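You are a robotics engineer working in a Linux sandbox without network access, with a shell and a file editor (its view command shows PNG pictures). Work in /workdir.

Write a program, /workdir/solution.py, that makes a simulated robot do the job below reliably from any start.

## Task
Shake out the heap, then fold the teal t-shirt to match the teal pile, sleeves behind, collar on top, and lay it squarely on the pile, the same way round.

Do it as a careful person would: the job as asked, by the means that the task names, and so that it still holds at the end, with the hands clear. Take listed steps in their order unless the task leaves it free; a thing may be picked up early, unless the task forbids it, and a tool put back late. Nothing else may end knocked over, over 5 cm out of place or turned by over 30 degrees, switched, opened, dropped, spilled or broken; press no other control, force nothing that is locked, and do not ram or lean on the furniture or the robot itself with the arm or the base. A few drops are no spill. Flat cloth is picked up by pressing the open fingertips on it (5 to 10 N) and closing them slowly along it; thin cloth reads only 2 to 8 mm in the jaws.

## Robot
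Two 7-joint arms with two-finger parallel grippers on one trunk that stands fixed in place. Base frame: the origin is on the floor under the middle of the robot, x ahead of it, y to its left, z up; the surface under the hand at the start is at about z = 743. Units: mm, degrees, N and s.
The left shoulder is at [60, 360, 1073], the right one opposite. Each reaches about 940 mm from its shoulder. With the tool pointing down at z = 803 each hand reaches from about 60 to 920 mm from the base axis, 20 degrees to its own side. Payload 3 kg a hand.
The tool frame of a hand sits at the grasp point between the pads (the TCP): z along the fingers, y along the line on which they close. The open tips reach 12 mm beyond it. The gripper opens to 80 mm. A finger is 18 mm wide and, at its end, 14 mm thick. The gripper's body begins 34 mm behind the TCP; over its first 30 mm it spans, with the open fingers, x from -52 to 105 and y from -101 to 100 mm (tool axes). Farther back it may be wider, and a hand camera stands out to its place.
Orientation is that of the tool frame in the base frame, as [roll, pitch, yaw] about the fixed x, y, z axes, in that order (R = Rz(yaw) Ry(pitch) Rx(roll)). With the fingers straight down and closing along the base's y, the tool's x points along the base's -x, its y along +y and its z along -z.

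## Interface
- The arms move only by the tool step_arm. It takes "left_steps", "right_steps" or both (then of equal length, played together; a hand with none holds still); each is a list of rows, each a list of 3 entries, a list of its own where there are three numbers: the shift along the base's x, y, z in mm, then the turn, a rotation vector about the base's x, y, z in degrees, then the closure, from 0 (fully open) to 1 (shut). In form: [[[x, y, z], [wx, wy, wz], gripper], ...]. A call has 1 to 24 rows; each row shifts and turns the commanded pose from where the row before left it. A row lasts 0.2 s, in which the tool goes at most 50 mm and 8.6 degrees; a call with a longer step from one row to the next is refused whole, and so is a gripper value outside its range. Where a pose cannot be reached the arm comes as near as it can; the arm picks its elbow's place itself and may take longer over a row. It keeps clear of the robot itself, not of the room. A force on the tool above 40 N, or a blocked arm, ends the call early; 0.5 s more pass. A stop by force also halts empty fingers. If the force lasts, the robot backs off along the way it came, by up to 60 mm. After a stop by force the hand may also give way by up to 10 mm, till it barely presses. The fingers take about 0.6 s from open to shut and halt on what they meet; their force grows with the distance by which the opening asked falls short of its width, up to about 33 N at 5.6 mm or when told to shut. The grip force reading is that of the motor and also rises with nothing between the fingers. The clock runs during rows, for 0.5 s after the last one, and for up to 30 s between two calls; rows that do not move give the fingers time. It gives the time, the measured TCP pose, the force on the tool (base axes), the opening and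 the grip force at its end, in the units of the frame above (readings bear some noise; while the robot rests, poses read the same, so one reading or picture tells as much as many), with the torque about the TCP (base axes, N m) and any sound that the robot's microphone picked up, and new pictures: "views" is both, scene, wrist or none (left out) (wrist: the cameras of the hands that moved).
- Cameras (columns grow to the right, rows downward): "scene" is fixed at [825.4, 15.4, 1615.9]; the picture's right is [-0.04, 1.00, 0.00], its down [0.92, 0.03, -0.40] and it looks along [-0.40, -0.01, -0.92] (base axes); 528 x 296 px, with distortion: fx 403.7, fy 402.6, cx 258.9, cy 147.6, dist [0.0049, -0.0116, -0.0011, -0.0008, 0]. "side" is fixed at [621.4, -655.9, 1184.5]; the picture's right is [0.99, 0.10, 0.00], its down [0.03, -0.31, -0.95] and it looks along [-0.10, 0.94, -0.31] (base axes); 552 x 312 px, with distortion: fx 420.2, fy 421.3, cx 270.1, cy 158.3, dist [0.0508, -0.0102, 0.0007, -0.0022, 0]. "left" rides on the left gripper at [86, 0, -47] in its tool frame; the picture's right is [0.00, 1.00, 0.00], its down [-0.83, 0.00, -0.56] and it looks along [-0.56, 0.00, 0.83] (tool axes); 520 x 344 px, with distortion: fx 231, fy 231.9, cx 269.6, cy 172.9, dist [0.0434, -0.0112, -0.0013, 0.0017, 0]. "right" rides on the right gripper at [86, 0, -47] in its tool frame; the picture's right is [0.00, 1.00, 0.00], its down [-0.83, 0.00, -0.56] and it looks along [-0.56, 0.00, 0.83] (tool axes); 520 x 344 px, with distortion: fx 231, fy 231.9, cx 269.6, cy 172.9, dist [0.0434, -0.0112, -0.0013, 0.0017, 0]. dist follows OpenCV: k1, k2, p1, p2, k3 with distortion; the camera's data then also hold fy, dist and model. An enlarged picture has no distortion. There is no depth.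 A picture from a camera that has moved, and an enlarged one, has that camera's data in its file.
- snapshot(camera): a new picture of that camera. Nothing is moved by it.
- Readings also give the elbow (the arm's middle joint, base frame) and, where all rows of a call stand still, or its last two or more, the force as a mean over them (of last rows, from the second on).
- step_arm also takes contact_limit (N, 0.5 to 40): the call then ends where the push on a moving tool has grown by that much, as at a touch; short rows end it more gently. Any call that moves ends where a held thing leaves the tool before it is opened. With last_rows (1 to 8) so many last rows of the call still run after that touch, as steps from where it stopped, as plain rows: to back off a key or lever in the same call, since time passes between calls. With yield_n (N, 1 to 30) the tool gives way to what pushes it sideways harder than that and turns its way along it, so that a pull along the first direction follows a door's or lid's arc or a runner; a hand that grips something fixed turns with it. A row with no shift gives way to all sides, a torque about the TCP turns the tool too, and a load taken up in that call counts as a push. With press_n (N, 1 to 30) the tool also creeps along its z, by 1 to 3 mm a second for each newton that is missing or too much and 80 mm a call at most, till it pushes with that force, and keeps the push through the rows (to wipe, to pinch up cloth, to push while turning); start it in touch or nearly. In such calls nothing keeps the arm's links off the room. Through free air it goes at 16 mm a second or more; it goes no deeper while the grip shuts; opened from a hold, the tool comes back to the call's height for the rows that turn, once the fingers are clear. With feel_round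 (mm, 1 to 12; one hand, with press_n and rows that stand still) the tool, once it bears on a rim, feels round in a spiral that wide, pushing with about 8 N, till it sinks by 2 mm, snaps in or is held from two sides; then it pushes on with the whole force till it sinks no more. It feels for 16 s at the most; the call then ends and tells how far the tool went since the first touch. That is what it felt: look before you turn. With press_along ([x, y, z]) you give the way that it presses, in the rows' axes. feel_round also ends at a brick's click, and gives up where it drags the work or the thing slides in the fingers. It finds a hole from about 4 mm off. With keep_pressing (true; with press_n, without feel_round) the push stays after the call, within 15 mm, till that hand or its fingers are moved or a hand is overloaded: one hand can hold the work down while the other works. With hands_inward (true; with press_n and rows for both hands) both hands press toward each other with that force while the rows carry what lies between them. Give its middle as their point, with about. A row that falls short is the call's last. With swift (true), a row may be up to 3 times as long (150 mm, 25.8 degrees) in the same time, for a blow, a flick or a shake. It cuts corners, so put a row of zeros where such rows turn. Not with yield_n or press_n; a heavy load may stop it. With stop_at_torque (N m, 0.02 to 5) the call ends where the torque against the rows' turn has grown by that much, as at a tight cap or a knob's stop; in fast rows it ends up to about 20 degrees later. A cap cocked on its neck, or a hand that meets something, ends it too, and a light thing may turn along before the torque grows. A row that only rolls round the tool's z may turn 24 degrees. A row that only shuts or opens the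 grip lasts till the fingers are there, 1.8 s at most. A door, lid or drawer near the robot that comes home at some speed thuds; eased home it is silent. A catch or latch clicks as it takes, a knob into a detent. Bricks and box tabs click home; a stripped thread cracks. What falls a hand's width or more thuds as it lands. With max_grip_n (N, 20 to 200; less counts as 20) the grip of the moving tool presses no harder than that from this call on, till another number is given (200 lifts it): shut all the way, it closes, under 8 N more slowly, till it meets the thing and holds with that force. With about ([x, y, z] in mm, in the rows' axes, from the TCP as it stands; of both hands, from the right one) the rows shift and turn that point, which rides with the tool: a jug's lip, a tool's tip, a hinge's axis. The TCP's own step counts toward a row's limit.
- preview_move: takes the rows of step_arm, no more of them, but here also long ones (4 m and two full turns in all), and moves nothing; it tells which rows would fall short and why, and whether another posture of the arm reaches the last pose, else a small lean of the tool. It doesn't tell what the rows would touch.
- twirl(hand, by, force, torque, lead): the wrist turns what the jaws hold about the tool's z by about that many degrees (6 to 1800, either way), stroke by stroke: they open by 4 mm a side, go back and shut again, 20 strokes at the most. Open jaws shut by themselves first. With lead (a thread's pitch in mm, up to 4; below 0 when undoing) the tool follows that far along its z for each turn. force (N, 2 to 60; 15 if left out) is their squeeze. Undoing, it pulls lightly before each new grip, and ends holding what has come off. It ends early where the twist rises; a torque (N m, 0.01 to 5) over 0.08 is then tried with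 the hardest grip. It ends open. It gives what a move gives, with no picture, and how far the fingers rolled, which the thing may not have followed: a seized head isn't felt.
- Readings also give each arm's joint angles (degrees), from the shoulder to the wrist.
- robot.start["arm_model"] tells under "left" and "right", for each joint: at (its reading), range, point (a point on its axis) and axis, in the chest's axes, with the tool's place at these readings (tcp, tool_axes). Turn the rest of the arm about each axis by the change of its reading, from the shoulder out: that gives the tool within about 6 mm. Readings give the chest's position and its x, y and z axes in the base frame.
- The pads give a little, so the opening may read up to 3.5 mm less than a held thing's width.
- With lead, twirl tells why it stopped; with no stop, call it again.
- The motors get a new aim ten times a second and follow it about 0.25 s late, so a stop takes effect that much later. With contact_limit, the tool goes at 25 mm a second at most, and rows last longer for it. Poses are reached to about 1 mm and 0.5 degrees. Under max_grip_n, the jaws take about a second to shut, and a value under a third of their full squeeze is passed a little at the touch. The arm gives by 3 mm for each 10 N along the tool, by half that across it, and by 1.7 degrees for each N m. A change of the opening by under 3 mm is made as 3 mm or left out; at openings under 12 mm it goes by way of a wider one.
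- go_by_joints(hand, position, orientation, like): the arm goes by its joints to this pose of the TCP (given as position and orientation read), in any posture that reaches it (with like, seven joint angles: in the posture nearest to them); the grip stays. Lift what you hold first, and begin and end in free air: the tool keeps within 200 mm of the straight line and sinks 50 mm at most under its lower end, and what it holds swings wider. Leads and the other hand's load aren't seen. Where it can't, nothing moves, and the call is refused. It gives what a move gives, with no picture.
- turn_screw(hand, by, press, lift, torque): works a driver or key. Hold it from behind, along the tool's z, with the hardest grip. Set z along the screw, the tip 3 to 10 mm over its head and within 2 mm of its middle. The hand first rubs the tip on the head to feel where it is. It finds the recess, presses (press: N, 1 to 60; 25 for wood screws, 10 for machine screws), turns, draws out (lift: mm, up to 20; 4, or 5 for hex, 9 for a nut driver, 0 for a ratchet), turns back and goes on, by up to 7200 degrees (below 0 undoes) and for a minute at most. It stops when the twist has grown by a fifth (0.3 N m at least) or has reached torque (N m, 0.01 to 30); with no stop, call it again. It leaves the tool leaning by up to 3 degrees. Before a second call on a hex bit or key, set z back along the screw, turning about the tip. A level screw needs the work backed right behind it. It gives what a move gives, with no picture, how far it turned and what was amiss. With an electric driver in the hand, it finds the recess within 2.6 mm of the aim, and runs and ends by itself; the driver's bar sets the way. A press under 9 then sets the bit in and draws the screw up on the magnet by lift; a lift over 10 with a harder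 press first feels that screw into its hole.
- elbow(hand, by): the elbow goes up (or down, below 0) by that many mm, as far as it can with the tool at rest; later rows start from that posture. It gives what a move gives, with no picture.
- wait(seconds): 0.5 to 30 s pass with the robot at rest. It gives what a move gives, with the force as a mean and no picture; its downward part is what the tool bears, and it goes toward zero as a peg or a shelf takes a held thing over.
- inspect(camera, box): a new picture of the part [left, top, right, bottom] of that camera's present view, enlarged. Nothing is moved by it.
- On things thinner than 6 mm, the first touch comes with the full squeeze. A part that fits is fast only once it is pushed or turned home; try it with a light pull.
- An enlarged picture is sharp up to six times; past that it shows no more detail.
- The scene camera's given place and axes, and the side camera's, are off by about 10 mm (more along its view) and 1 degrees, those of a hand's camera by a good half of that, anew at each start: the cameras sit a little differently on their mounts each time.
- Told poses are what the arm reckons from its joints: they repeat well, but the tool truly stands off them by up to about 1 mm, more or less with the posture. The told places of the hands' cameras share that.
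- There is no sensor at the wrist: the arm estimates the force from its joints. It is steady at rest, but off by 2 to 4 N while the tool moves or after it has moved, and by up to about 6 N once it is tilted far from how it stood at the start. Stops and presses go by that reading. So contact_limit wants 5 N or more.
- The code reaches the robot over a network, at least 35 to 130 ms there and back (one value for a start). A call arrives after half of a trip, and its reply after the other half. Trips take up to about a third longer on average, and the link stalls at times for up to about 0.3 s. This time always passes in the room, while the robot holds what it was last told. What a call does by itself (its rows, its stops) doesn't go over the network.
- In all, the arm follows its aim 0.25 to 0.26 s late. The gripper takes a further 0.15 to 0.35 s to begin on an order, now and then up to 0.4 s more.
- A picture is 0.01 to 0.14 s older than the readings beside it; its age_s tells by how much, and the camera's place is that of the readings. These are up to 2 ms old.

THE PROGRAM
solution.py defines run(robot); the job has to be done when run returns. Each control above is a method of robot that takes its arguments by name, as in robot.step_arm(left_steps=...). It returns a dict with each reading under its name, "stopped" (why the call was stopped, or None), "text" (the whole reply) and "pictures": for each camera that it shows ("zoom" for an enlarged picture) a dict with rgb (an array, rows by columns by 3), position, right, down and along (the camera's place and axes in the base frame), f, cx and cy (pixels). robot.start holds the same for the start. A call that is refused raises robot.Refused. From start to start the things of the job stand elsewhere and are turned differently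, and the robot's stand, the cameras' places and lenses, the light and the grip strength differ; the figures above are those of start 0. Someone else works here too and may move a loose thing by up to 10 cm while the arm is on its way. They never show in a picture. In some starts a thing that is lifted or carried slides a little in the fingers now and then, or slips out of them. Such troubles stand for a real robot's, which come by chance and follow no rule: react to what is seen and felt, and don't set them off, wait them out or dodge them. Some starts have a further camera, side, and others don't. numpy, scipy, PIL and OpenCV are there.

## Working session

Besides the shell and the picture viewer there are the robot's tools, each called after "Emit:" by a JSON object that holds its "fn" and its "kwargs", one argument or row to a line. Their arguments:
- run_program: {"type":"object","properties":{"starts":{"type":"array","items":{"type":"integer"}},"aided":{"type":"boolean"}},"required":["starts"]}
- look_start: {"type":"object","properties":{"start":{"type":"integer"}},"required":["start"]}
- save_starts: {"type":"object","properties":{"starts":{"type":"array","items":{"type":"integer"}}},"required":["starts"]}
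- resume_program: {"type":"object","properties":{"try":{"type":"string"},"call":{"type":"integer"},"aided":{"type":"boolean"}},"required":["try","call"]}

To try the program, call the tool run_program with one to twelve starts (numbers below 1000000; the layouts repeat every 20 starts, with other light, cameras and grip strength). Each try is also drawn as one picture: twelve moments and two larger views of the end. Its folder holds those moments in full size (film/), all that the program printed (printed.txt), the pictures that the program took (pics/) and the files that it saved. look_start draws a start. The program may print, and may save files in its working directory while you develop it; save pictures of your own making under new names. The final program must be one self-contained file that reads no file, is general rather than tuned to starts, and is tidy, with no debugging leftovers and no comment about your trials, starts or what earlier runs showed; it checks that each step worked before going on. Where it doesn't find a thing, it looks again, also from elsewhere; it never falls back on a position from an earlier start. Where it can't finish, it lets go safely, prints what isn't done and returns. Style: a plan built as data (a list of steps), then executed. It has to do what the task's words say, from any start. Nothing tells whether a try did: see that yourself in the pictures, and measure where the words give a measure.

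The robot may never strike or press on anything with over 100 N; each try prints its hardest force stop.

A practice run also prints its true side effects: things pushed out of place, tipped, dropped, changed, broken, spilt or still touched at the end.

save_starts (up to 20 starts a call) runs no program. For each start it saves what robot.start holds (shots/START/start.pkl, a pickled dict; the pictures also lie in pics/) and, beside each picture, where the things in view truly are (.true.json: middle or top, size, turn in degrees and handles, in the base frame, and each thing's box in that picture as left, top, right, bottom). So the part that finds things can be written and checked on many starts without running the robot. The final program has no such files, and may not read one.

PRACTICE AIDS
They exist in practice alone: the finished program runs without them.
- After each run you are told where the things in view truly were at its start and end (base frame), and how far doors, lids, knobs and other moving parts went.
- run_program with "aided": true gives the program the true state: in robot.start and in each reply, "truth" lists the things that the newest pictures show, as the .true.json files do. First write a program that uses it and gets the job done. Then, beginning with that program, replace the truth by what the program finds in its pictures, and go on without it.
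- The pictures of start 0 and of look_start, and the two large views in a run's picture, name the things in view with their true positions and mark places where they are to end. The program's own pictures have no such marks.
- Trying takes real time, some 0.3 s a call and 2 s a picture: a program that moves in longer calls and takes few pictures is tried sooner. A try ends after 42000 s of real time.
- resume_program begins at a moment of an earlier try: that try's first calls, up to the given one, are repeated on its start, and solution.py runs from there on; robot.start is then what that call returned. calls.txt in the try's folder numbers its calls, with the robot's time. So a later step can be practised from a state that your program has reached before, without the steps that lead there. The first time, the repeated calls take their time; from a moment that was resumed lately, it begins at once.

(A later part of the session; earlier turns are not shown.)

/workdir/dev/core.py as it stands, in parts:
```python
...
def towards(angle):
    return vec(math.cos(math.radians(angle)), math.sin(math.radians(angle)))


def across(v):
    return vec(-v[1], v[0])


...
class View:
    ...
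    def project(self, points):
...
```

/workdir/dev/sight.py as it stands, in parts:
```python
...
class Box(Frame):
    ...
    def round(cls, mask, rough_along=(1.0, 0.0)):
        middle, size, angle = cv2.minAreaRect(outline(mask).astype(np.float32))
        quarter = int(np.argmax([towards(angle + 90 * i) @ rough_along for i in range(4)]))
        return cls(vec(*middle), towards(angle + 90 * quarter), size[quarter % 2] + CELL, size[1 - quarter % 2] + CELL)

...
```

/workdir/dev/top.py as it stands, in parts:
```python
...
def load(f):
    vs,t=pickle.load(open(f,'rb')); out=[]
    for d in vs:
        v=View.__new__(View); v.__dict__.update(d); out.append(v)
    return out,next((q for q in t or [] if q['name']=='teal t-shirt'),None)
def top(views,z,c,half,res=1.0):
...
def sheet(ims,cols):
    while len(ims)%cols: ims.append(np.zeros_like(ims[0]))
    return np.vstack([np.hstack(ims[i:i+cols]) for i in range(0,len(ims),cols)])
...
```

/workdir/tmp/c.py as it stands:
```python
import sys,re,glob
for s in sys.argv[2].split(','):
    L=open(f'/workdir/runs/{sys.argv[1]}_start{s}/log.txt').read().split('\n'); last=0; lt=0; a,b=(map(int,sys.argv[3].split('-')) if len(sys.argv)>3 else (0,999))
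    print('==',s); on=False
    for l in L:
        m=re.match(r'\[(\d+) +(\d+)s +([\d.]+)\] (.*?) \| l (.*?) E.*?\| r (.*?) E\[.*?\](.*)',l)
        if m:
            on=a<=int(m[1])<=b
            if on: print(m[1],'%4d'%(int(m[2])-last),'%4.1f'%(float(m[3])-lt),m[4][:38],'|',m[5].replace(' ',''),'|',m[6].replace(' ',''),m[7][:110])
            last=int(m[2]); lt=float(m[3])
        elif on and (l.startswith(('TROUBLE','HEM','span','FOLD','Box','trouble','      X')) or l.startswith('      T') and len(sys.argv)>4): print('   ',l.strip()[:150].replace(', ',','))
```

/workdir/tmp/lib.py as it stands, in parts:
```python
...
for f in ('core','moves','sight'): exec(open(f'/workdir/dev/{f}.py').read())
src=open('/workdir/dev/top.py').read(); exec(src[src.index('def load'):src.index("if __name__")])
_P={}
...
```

Emit:
{"fn": "run_program", "kwargs": {
  "starts": [0,1,3,6,14,16,4,8,2,5,10,13],
  "aided": true
}}

```text
start 0: the program ran to its end; ended at 215 s after 143 calls; force stops 0; side effects: none; picture: runs/022_start0/film.png
truly, at the start (base frame, mm): teal t-shirt middle [673.0, 22.0, 775.0], its own corners (two of the hem, then the upper outer ends) [[594.0, 17.0, 744.0], [666.0, 27.0, 744.0], [722.0, -76.0, 744.0], [618.0, 99.0, 744.0]], the middle of its top edge [757.0, 1.0, 748.0], 20% lying open; folded teal t-shirt middle [617.0, 334.0, 771.0], turned -65.0 degrees; folded teal t-shirt middle [624.0, 340.0, 750.0], turned -68.0 degrees
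truly, at the end (base frame, mm): teal t-shirt middle [566.0, 309.0, 798.0], its own corners (two of the hem, then the upper outer ends) [[575.0, 416.0, 756.0], [661.0, 277.0, 785.0], [598.0, 269.0, 801.0], [593.0, 353.0, 800.0]], the middle of its top edge [656.0, 328.0, 783.0], 26% lying open; folded teal t-shirt middle [625.0, 329.0, 771.0], turned -69.0 degrees; folded teal t-shirt middle [629.0, 339.0, 750.0], turned -70.0 degrees; gift tray middle [592.0, -528.0, 755.0], turned -90.0 degrees; red scarf middle [794.0, -539.0, 769.0], its own corners [[861.0, -426.0, 748.0], [742.0, -392.0, 769.0], [728.0, -607.0, 763.0], [862.0, -639.0, 751.0]], 27% lying open; small wicker basket middle [796.0, -537.0, 760.0], turned -90.0 degrees

start 1: the program ran to its end; ended at 216 s after 145 calls; force stops 0; side effects: none; picture: runs/022_start1/film.png
truly, at the start (base frame, mm): teal t-shirt middle [673.0, -27.0, 775.0], its own corners (two of the hem, then the upper outer ends) [[594.0, -32.0, 744.0], [666.0, -23.0, 744.0], [722.0, -126.0, 744.0], [618.0, 49.0, 744.0]], the middle of its top edge [757.0, -49.0, 748.0], 20% lying open; folded teal t-shirt middle [609.0, 280.0, 771.0], turned -95.0 degrees; folded teal t-shirt middle [619.0, 278.0, 750.0], turned -98.0 degrees; wicker basket middle [945.0, 343.0, 785.0], turned -90.0 degrees; gift tray middle [592.0, -577.0, 755.0], turned -90.0 degrees
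truly, at the end (base frame, mm): teal t-shirt middle [587.0, 284.0, 794.0], its own corners (two of the hem, then the upper outer ends) [[726.0, 329.0, 790.0], [701.0, 197.0, 805.0], [586.0, 250.0, 791.0], [617.0, 319.0, 802.0]], the middle of its top edge [677.0, 278.0, 790.0], 30% lying open; folded teal t-shirt middle [609.0, 280.0, 771.0], turned -95.0 degrees; folded teal t-shirt middle [619.0, 278.0, 750.0], turned -98.0 degrees

start 3: the program ran to its end; ended at 167 s after 122 calls; force stops 0; side effects: none; picture: runs/022_start3/film.png
truly, at the start (base frame, mm): teal t-shirt middle [673.0, -28.0, 775.0], its own corners (two of the hem, then the upper outer ends) [[594.0, -33.0, 744.0], [666.0, -23.0, 744.0], [722.0, -126.0, 744.0], [618.0, 49.0, 744.0]], the middle of its top edge [757.0, -49.0, 748.0], 20% lying open; folded teal t-shirt middle [591.0, 284.0, 771.0], turned -99.0 degrees; folded teal t-shirt middle [601.0, 281.0, 750.0], turned -101.0 degrees
truly, at the end (base frame, mm): teal t-shirt middle [529.0, 219.0, 779.0], its own corners (two of the hem, then the upper outer ends) [[579.0, 250.0, 807.0], [557.0, 222.0, 800.0], [428.0, 171.0, 743.0], [517.0, 144.0, 752.0]], the middle of its top edge [486.0, 96.0, 747.0], 31% lying open; folded teal t-shirt middle [591.0, 284.0, 771.0], turned -99.0 degrees; folded teal t-shirt middle [601.0, 281.0, 750.0], turned -101.0 degrees; wicker basket middle [935.0, 336.0, 785.0], turned -87.0 degrees

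start 6: the program ran to its end; ended at 230 s after 142 calls; force stops 0; side effects: none; picture: runs/022_start6/film.png
truly, at the start (base frame, mm): teal t-shirt middle [673.0, -28.0, 775.0], its own corners (two of the hem, then the upper outer ends) [[594.0, -33.0, 744.0], [666.0, -23.0, 744.0], [722.0, -126.0, 744.0], [618.0, 49.0, 744.0]], the middle of its top edge [757.0, -49.0, 748.0], 20% lying open; folded teal t-shirt middle [620.0, 288.0, 771.0], turned -103.0 degrees; folded teal t-shirt middle [629.0, 286.0, 750.0], turned -105.0 degrees
truly, at the end (base frame, mm): teal t-shirt middle [589.0, 310.0, 792.0], its own corners (two of the hem, then the upper outer ends) [[672.0, 437.0, 749.0], [740.0, 265.0, 789.0], [566.0, 270.0, 804.0], [644.0, 320.0, 789.0]], the middle of its top edge [654.0, 250.0, 793.0], 32% lying open; folded teal t-shirt middle [622.0, 283.0, 771.0], turned -105.0 degrees; folded teal t-shirt middle [630.0, 286.0, 750.0], turned -105.0 degrees

start 14: the program ran to its end; ended at 256 s after 187 calls; force stops 1, the hardest at 40 N; side effects: none; picture: runs/022_start14/film.png
truly, at the start (base frame, mm): teal t-shirt middle [673.0, -28.0, 775.0], its own corners (two of the hem, then the upper outer ends) [[594.0, -33.0, 744.0], [666.0, -23.0, 744.0], [722.0, -126.0, 744.0], [618.0, 49.0, 744.0]], the middle of its top edge [757.0, -49.0, 748.0], 20% lying open; folded teal t-shirt middle [637.0, 336.0, 771.0], turned -112.0 degrees; folded teal t-shirt middle [646.0, 340.0, 750.0], turned -114.0 degrees
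truly, at the end (base frame, mm): teal t-shirt middle [619.0, 361.0, 795.0], its own corners (two of the hem, then the upper outer ends) [[726.0, 420.0, 748.0], [691.0, 267.0, 791.0], [644.0, 351.0, 799.0], [668.0, 409.0, 806.0]], the middle of its top edge [711.0, 304.0, 783.0], 28% lying open; folded teal t-shirt middle [637.0, 336.0, 771.0], turned -112.0 degrees
turn the shirt over onto the pile: the hands did not get to the cloth
shake out the heap: the shirt's tips are out of reach
shake out the heap: the shirt's tips are out of reach
shake out the heap: the shirt's tips are out of reach
shake out the heap: the shirt's tips are out of reach
shake out the heap: the shirt's tips are out of reach
shake out the heap: the shirt's tips are out of reach
shake out the heap: the shirt's tips are out of reach
shake out the heap: the shirt's tips are out of reach
shake out the heap: the shirt's tips are out of reach
Not done: shake out the heap; lay the shirt flat on its front; fold the first side in; fold the second side in; fold the hem up to the collar; turn the shirt over onto the pile

start 16: the program ran to its end; ended at 189 s after 128 calls; force stops 0; side effects: none; picture: runs/022_start16/film.png
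truly, at the start (base frame, mm): teal t-shirt middle [673.0, -27.0, 775.0], its own corners (two of the hem, then the upper outer ends) [[594.0, -32.0, 744.0], [666.0, -23.0, 744.0], [722.0, -126.0, 744.0], [618.0, 49.0, 744.0]], the middle of its top edge [757.0, -49.0, 748.0], 20% lying open; folded teal t-shirt middle [597.0, 308.0, 771.0], turned -103.0 degrees; folded teal t-shirt middle [606.0, 306.0, 750.0], turned -105.0 degrees
truly, at the end (base frame, mm): teal t-shirt middle [609.0, 302.0, 804.0], its own corners (two of the hem, then the upper outer ends) [[709.0, 331.0, 783.0], [645.0, 282.0, 783.0], [708.0, 242.0, 775.0], [721.0, 324.0, 769.0]], the middle of its top edge [636.0, 250.0, 806.0], 25% lying open; folded teal t-shirt middle [597.0, 308.0, 771.0], turned -103.0 degrees; folded teal t-shirt middle [606.0, 306.0, 750.0], turned -105.0 degrees

start 4: the program ran to its end; ended at 217 s after 143 calls; force stops 0; side effects: none; picture: runs/022_start4/film.png
truly, at the start (base frame, mm): teal t-shirt middle [667.0, -46.0, 775.0], its own corners (two of the hem, then the upper outer ends) [[746.0, -41.0, 744.0], [674.0, -51.0, 744.0], [618.0, 52.0, 744.0], [722.0, -123.0, 744.0]], the middle of its top edge [583.0, -24.0, 748.0], 20% lying open; folded teal t-shirt middle [643.0, 288.0, 771.0], turned -90.0 degrees; folded teal t-shirt middle [653.0, 291.0, 750.0], turned -93.0 degrees; gift tray middle [592.0, -577.0, 755.0], turned -90.0 degrees
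truly, at the end (base frame, mm): teal t-shirt middle [628.0, 300.0, 793.0], its own corners (two of the hem, then the upper outer ends) [[760.0, 384.0, 768.0], [773.0, 274.0, 796.0], [617.0, 296.0, 792.0], [665.0, 398.0, 760.0]], the middle of its top edge [704.0, 283.0, 811.0], 32% lying open; folded teal t-shirt middle [643.0, 288.0, 771.0], turned -90.0 degrees; folded teal t-shirt middle [653.0, 291.0, 750.0], turned -93.0 degrees

start 8: the program ran to its end; ended at 480 s after 326 calls; force stops 0; side effects: none; picture: runs/022_start8/film.png
truly, at the start (base frame, mm): teal t-shirt middle [667.0, -46.0, 775.0], its own corners (two of the hem, then the upper outer ends) [[746.0, -41.0, 744.0], [674.0, -51.0, 744.0], [618.0, 52.0, 744.0], [722.0, -123.0, 744.0]], the middle of its top edge [583.0, -24.0, 748.0], 20% lying open; folded teal t-shirt middle [618.0, 276.0, 771.0], turned -69.0 degrees; folded teal t-shirt middle [626.0, 285.0, 750.0], turned -71.0 degrees
truly, at the end (base frame, mm): teal t-shirt middle [505.0, -69.0, 747.0], its own corners (two of the hem, then the upper outer ends) [[354.0, -291.0, 742.0], [638.0, -293.0, 747.0], [658.0, 50.0, 744.0], [341.0, 29.0, 741.0]], the middle of its top edge [510.0, 131.0, 745.0], 86% lying open; folded teal t-shirt middle [617.0, 277.0, 771.0], turned -70.0 degrees; folded teal t-shirt middle [626.0, 285.0, 750.0], turned -71.0 degrees
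shake out the heap: the cloth slipped out
shake out the heap: the cloth slipped out
Not done: lay the shirt flat on its front; fold the first side in; fold the second side in; fold the hem up to the collar; turn the shirt over onto the pile

start 2: the program ran to its end; ended at 327 s after 202 calls; force stops 0; side effects: none; picture: runs/022_start2/film.png
truly, at the start (base frame, mm): teal t-shirt middle [671.0, -50.0, 778.0], its own corners (two of the hem, then the upper outer ends) [[663.0, -93.0, 744.0], [643.0, -43.0, 745.0], [660.0, 66.0, 744.0], [728.0, -89.0, 744.0]], the middle of its top edge [671.0, -20.0, 800.0], 18% lying open; folded teal t-shirt middle [647.0, 292.0, 771.0], turned -66.0 degrees; folded teal t-shirt middle [654.0, 298.0, 750.0], turned -68.0 degrees
truly, at the end (base frame, mm): teal t-shirt middle [591.0, 267.0, 795.0], its own corners (two of the hem, then the upper outer ends) [[705.0, 370.0, 786.0], [700.0, 279.0, 787.0], [635.0, 246.0, 813.0], [594.0, 268.0, 792.0]], the middle of its top edge [672.0, 315.0, 818.0], 25% lying open; folded teal t-shirt middle [647.0, 292.0, 771.0], turned -66.0 degrees; folded teal t-shirt middle [654.0, 298.0, 750.0], turned -68.0 degrees

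start 5: the program ran to its end; ended at 249 s after 162 calls; force stops 0; side effects: none; picture: runs/022_start5/film.png
truly, at the start (base frame, mm): teal t-shirt middle [669.0, -23.0, 778.0], its own corners (two of the hem, then the upper outer ends) [[677.0, 20.0, 744.0], [697.0, -30.0, 745.0], [680.0, -139.0, 744.0], [612.0, 16.0, 744.0]], the middle of its top edge [669.0, -53.0, 800.0], 18% lying open; folded teal t-shirt middle [659.0, 283.0, 771.0], turned -93.0 degrees; folded teal t-shirt middle [669.0, 283.0, 750.0], turned -96.0 degrees
truly, at the end (base frame, mm): teal t-shirt middle [615.0, 292.0, 793.0], its own corners (two of the hem, then the upper outer ends) [[738.0, 366.0, 790.0], [731.0, 221.0, 789.0], [638.0, 225.0, 797.0], [661.0, 350.0, 792.0]], the middle of its top edge [712.0, 282.0, 788.0], 26% lying open; folded teal t-shirt middle [660.0, 283.0, 771.0], turned -93.0 degrees; folded teal t-shirt middle [669.0, 283.0, 750.0], turned -96.0 degrees
turn the shirt over onto the pile: stopped in row 1 (left hand): the arm was blocked (forearm on something outside); the commanded pose is now the measured one
error

start 10: the program ran to its end; ended at 274 s after 179 calls; force stops 0; side effects: none; picture: runs/022_start10/film.png
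truly, at the start (base frame, mm): teal t-shirt middle [669.0, -23.0, 778.0], its own corners (two of the hem, then the upper outer ends) [[677.0, 20.0, 744.0], [697.0, -30.0, 745.0], [680.0, -139.0, 744.0], [612.0, 16.0, 744.0]], the middle of its top edge [669.0, -53.0, 800.0], 18% lying open; folded teal t-shirt middle [633.0, 301.0, 771.0], turned -86.0 degrees; folded teal t-shirt middle [645.0, 308.0, 750.0], turned -88.0 degrees; wicker basket middle [945.0, 343.0, 785.0], turned -90.0 degrees
truly, at the end (base frame, mm): teal t-shirt middle [558.0, 252.0, 776.0], its own corners (two of the hem, then the upper outer ends) [[651.0, 249.0, 825.0], [722.0, 305.0, 807.0], [482.0, 175.0, 752.0], [483.0, 236.0, 758.0]], the middle of its top edge [446.0, 134.0, 742.0], 39% lying open; folded teal t-shirt middle [633.0, 301.0, 771.0], turned -86.0 degrees; folded teal t-shirt middle [645.0, 308.0, 750.0], turned -88.0 degrees

start 13: the program ran to its end; ended at 456 s after 296 calls; force stops 0; side effects: none; picture: runs/022_start13/film.png
truly, at the start (base frame, mm): teal t-shirt middle [671.0, 0.0, 778.0], its own corners (two of the hem, then the upper outer ends) [[663.0, -43.0, 744.0], [643.0, 7.0, 745.0], [660.0, 116.0, 744.0], [728.0, -39.0, 744.0]], the middle of its top edge [671.0, 30.0, 800.0], 18% lying open; folded teal t-shirt middle [613.0, 334.0, 771.0], turned -110.0 degrees; folded teal t-shirt middle [622.0, 337.0, 750.0], turned -113.0 degrees; gift tray middle [592.0, -527.0, 755.0], turned -90.0 degrees
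truly, at the end (base frame, mm): teal t-shirt middle [496.0, -102.0, 751.0], its own corners (two of the hem, then the upper outer ends) [[409.0, 125.0, 753.0], [520.0, 117.0, 763.0], [545.0, -232.0, 762.0], [497.0, -222.0, 751.0]], the middle of its top edge [506.0, -289.0, 745.0], 52% lying open
Not done: fold the hem up to the collar; turn the shirt over onto the pile
```

```bash
cd /workdir && for s in 0 1 3 6 14 16 4 8 2 5 10 13; do echo "== $s $(grep -h '^STEP\|^TROUBLE\|^RELAY\|^late' runs/022_start$s/log.txt | sed 's/STEP //; s/True/+/; s/False/-/' | cut -c1-50 | tr '\n' ';')"; done; cat dev/top.py; ls runs/022_start0
```

```text
== 0 survey + 25;op + 686;flat + 1074;side1 + 1323;side2 + 1542;half + 1870;RELAY;end + 3010;
== 1 survey + 23;op + 672;flat + 1090;side1 + 1333;side2 + 1617;half + 1909;RELAY;end + 3125;
== 3 survey + 24;op + 648;flat + 1009;side1 + 1226;side2 + 1506;half + 1807;end + 2340;
== 6 survey + 28;op + 658;flat + 1072;side1 + 1328;side2 + 1521;half + 1942;RELAY;end + 3322;
== 14 survey + 26;op + 668;flat + 1077;side1 + 1294;side2 + 1505;half + 1815;RELAY;TROUBLE the hands did not get to the cloth;end - 2574;TROUBLE the shirt's tips are out of reach;op - 2592;TROUBLE the shirt's tips are out of reach;op - 2608;TROUBLE the shirt's tips are out of reach;op - 2620;TROUBLE the shirt's tips are out of reach;op - 2634;TROUBLE the shirt's tips are out of reach;op - 2646;TROUBLE the shirt's tips are out of reach;op - 2662;TROUBLE the shirt's tips are out of reach;op - 2673;TROUBLE the shirt's tips are out of reach;op - 2686;TROUBLE the shirt's tips are out of reach;op - 2700;
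== 16 survey + 27;op + 835;flat + 1276;side1 + 1550;side2 + 1838;half + 2191;end + 2580;
== 4 survey + 21;op + 641;flat + 1037;side1 + 1241;side2 + 1459;half + 1770;RELAY;end + 2995;
== 8 survey + 25;op + 704;flat - 1127;flat - 1625;TROUBLE the cloth slipped out;op - 2037;op - 2483;op + 2941;flat + 3244;side1 + 3513;side2 - 3718;side2 - 4071;TROUBLE the cloth slipped out;op - 4434;op - 5004;op - 5358;op + 5997;flat - 6426;
== 2 survey + 25;op - 688;op + 1218;flat - 1561;flat - 2034;flat + 2442;side1 + 2622;side2 + 2837;half + 3210;RELAY;end + 4712;
== 5 survey + 24;op - 637;op + 1206;flat + 1517;side1 + 1787;side2 + 1988;half + 2377;RELAY;TROUBLE stopped in row 1 (left hand): the arm was ;end - 3434;
== 10 survey + 25;op - 680;op - 1212;op + 1618;flat - 2042;flat + 2396;side1 + 2550;side2 + 2809;half + 3122;end + 3464;
== 13 survey + 23;op - 671;op + 1174;flat - 1498;flat - 1905;flat - 2280;op - 2564;op - 2884;op + 3262;flat - 3545;flat - 4022;flat - 4434;op + 5027;flat + 5400;side1 + 5630;side2 + 5954;
"""usage: top.py run starts(comma) namepattern [scale] -> v/t.png"""
import sys,glob,pickle,re
exec(open('/workdir/dev/core.py').read())
def load(f):
    vs,t=pickle.load(open(f,'rb')); out=[]
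    for d in vs:
        v=View.__new__(View); v.__dict__.update(d); out.append(v)
    return out,next((q for q in t or [] if q['name']=='teal t-shirt'),None)
def top(views,z,c,half,res=1.0):
    xs=np.arange(c[0]+half[0],c[0]-half[0],-res); ys=np.arange(c[1]+half[1],c[1]-half[1],-res)
    P=np.stack(np.meshgrid(xs,ys,indexing='ij')+(np.full((len(xs),len(ys)),z),),-1)
    acc=np.zeros(P.shape[:2]+(3,)); W=np.zeros(P.shape[:2])
    for v in views:
        px=v.project(P).astype(np.float32)
        ok=cv2.remap(v.unhidden().astype(np.float32),px[...,0],px[...,1],cv2.INTER_LINEAR)>0.99
        d=P-v.place; r=np.linalg.norm(d,axis=-1); w=ok*(-d[...,2]/r)**8/(r/400)**16
        acc+=w[...,None]*cv2.remap(v.rgb,px[...,0],px[...,1],cv2.INTER_CUBIC); W+=w
    im=(acc/np.maximum(W,1e-30)[...,None]); im=(255*(im/255)**0.75).astype(np.uint8)
    return np.ascontiguousarray(im),lambda p:(int((c[1]+half[1]-p[1])/res),int((c[0]+half[0]-p[0])/res))
def sheet(ims,cols):
    while len(ims)%cols: ims.append(np.zeros_like(ims[0]))
    return np.vstack([np.hstack(ims[i:i+cols]) for i in range(0,len(ims),cols)])
if __name__=='__main__':
    ims=[]; res=float(sys.argv[4]) if len(sys.argv)>4 else 1.6; half=eval(sys.argv[5]) if len(sys.argv)>5 else (300,320)
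    for s in sys.argv[2].split(','):
        for f in sorted(glob.glob(f'/workdir/runs/{sys.argv[1]}_start{s}/L*.pkl')):
            if not re.search(sys.argv[3],f.split('/')[-1]): continue
            views,t=load(f); pile='pile' in f or 'end' in f
            c=(630,300) if pile else (560,-80)
            im,px=top(views[:1] if pile else views,785 if pile else 748,c,half,res)
            if t and not 'pile' in f:
                for p,n in zip(t['own_corners']+[t['neck']],['H1','H2','S1','S2','N']): cv2.circle(im,px(p),2,(255,0,0),-1); cv2.putText(im,n,px(p),0,0.35,(255,255,0),1)
            cv2.putText(im,'%s %s %d,%d'%(s,f.split('/')[-1][:-4],c[0],c[1]),(3,12),0,0.42,(255,255,255),1); ims.append(im)
    cv2.imwrite('/workdir/v/t.png',sheet(ims,max(1,min(len(ims),1650//ims[0].shape[1])))[...,::-1])
L01_pile.pkl
L02_survey.pkl
L03_op.pkl
L04_flat.pkl
L05_side1.pkl
L06_side2.pkl
L07_half.pkl
L08_pile.pkl
L09_end.pkl
L10_end.pkl
calls.txt
film
film.png
log.txt
pics
printed.txt
solution.py
```

```bash
cd /workdir && python3 dev/top.py 022 0,1,3,6,14,16 'flat|side|half' 1.5 '(290,300)' && cp v/t.png v/t1.png && python3 dev/top.py 022 0,1,6,14,16,4,2,5,3,10 'end' 1.05 '(180,170)'
```

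```text
(no output)
```

View /workdir/v/t1.png

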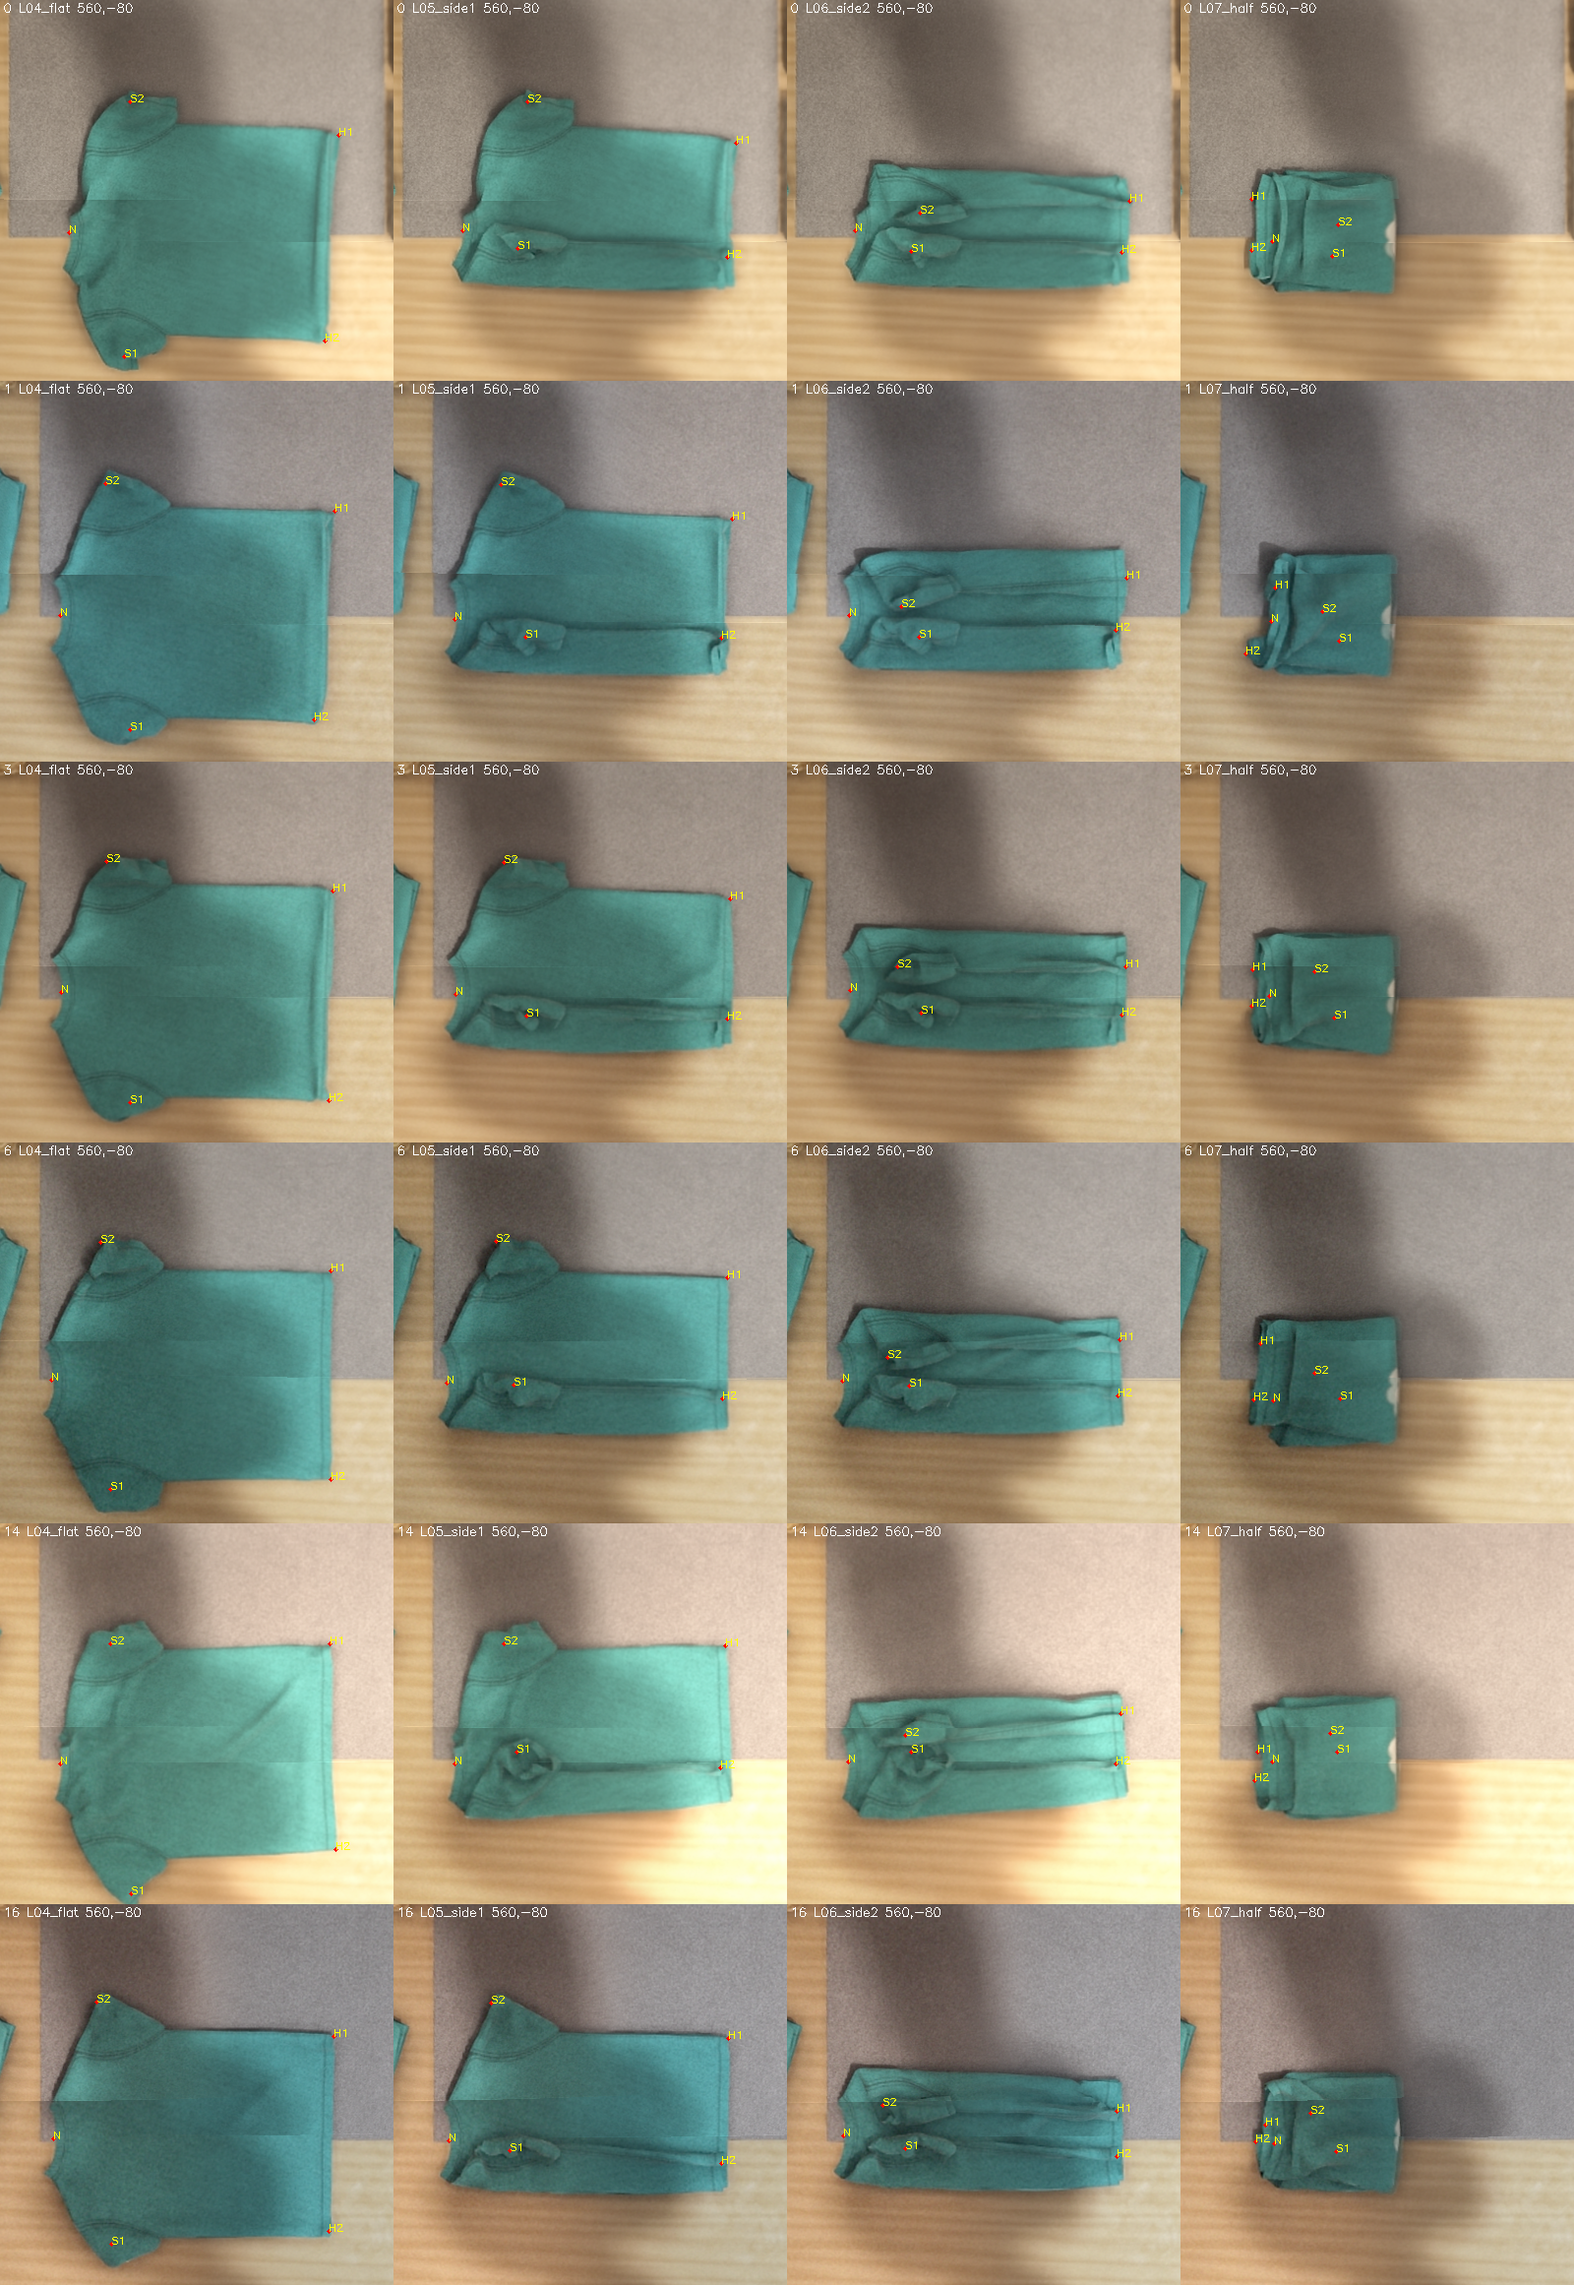

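View /workdir/v/t.png

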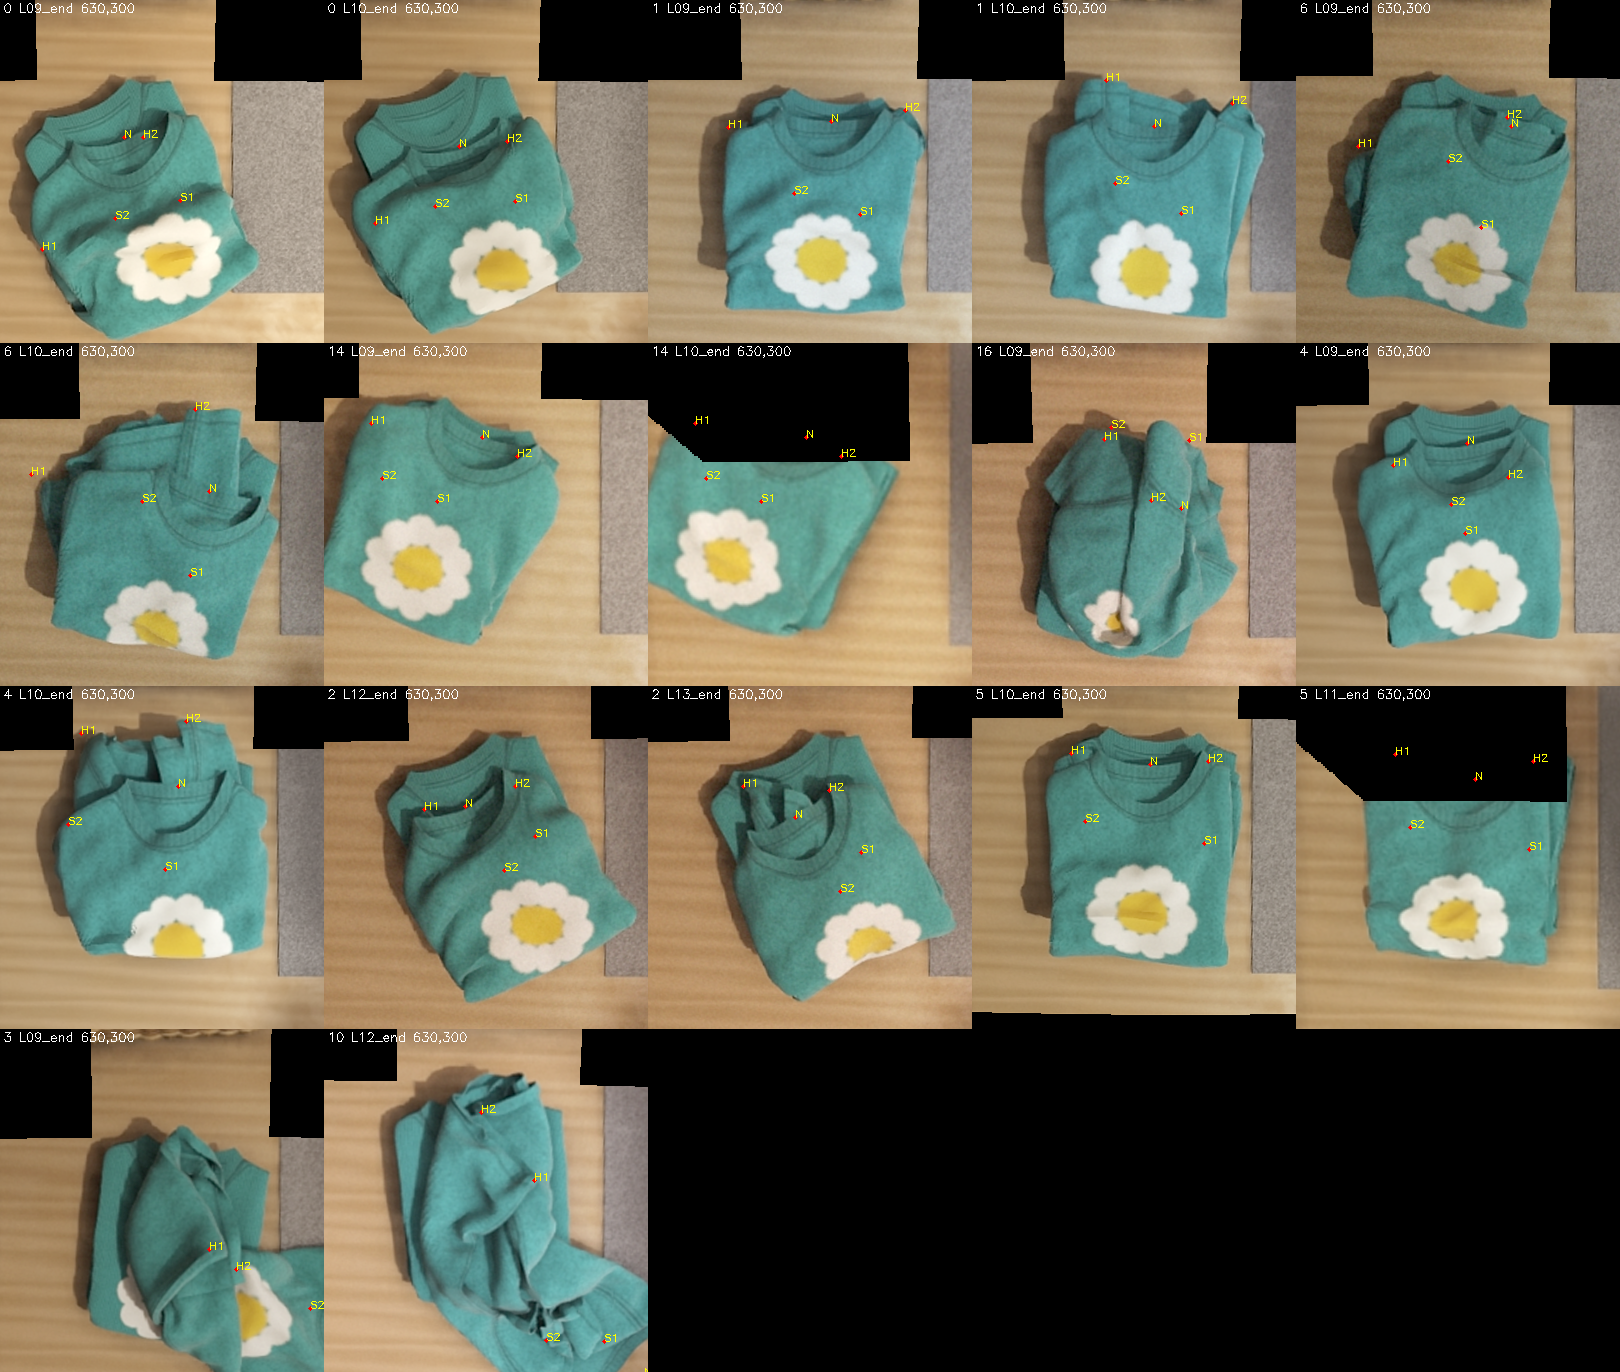

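```bash
cd /workdir && cat > tmp/en.py <<'E'
"""usage: en.py run starts [index] -> v/t.png : end state in the pile's frame"""
import sys; sys.argv_=sys.argv; exec(open('/workdir/dev/top.py').read().split("if __name__")[0])
ims=[]; idx=int(sys.argv[3]) if len(sys.argv)>3 else 0; res=float(sys.argv[4]) if len(sys.argv)>4 else 0.8
for s in sys.argv[2].split(','):
    fs=sorted(glob.glob(f'/workdir/runs/{sys.argv[1]}_start{s}/L*_end.pkl'))
    if not fs: continue
    f=fs[idx]; views,t=load(f); T=pickle.load(open(f,'rb'))[1]
    piles=[q for q in T if q['name'].startswith('folded teal')]
    if not piles: piles=[q for q in pickle.load(open(sorted(glob.glob(f'/workdir/runs/{sys.argv[1]}_start{s}/L*_pile.pkl'))[-1],'rb'))[1] if q['name'].startswith('folded teal')]
    p=max(piles,key=lambda q:q['middle'][2]); o=np.array(p['middle'][:2]); u=towards(p['turn']+90); v=across(u)
    a=np.arange(150,-160,-res); b=np.arange(135,-135,-res); XY=o+a[:,None,None]*u+b[None,:,None]*v
    px=views[0].project(np.dstack([XY,np.full(XY.shape[:2],793.)])).astype(np.float32)
    im=cv2.remap(views[0].rgb,px[...,0],px[...,1],cv2.INTER_CUBIC); im=(255*(im/255)**0.8).astype(np.uint8)
    P=lambda A,B:(int((135-B)/res),int((150-A)/res))
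    cv2.rectangle(im,P(114.5,94.5),P(-114.5,-94.5),(255,0,0),1)
    loc=[]
    for q,n in zip(t['own_corners']+[t['neck']],['H1','H2','S1','S2','N']):
        A,B=(np.array(q[:2])-o)@u,(np.array(q[:2])-o)@v; cv2.circle(im,P(A,B),2,(255,0,0),-1); cv2.putText(im,n,P(A,B),0,0.35,(255,255,0),1); loc.append((n,round(A),round(B),round(q[2])))
    print(s,loc,{k:t[k] for k in t if k not in('own_corners','neck','name','box')} if len(sys.argv)>5 else t['top_z'])
    cv2.putText(im,'%s %s'%(s,f.split('/')[-1][:-4]),(3,12),0,0.42,(255,255,255),1); ims.append(im)
cv2.imwrite('/workdir/v/t.png',sheet(ims,min(len(ims),1400//ims[0].shape[1]))[...,::-1])
E
python3 - <<'E'
import pickle
T=pickle.load(open('/workdir/runs/022_start1/L09_end.pkl','rb'))[1]
for q in T:
    if 'teal' in q['name']: print(q)
E
```

```text
{'name': 'teal t-shirt', 'centre': [581.0, 291.0, 795.0], 'corners': [[500.0, 385.0, 797.0], [497.0, 207.0, 807.0], [694.0, 200.0, 792.0], [683.0, 382.0, 761.0]], 'top_z': 824.0, 'own_corners': [[676.0, 386.0, 755.0], [694.0, 200.0, 792.0], [585.0, 247.0, 792.0], [607.0, 316.0, 804.0]], 'lies_open': 0.26, 'neck': [682.0, 277.0, 787.0]}
{'name': 'folded teal t-shirt', 'centre': [609.0, 280.0, 771.0], 'size': [189.0, 229.0, 21.0], 'yaw': -95.0, 'tilt': 0, 'foot_top_z': [761.0, 782.0]}
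{'name': 'folded teal t-shirt', 'centre': [619.0, 278.0, 750.0], 'size': [189.0, 229.0, 21.0], 'yaw': -98.0, 'tilt': 0, 'foot_top_z': [738.0, 762.0]}
```

```bash
cd /workdir && sed -i "s/q\['middle'\]/q['centre']/; s/p\['middle'\]/p['centre']/; s/p\['turn'\]/p['yaw']/" tmp/en.py && python3 tmp/en.py 022 0,1,6,14,4,2,5 && grep -h "trouble" runs/022_start{0,1,6,14,4,2,5}/log.txt | tail -0; for s in 1 5 14; do python3 tmp/c.py 022 $s | grep -n "move_bundle\|lay_on" | head -0; done
```

```text
0 [('H1', -24, 112, 745), ('H2', 38, -34, 790), ('S1', -38, -42, 795), ('S2', -26, 29, 798), ('N', 47, -16, 783)] 838.0
1 [('H1', 58, 111, 755), ('H2', 92, -72, 792), ('S1', -21, -35, 792), ('S2', -5, 36, 804), ('N', 73, 3, 787)] 824.0
6 [('H1', 9, 121, 742), ('H2', 74, -24, 793), ('S1', -45, -24, 802), ('S2', 15, 26, 799), ('N', 65, -30, 798)] 821.0
14 [('H1', 51, 111, 748), ('H2', 76, -44, 791), ('S1', 1, 17, 799), ('S2', 1, 79, 806), ('N', 81, -2, 783)] 822.0
4 [('H1', 38, 80, 790), ('H2', 26, -41, 786), ('S1', -33, 4, 789), ('S2', -3, 19, 793), ('N', 62, 2, 783)] 822.0
2 [('H1', 59, 52, 789), ('H2', 43, -44, 783), ('S1', -13, -42, 814), ('S2', -33, 3, 805), ('N', 45, 12, 785)] 833.0
5 [('H1', 76, 87, 788), ('H2', 75, -57, 791), ('S1', -11, -58, 798), ('S2', 5, 68, 793), ('N', 69, 4, 785)] 817.0
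```

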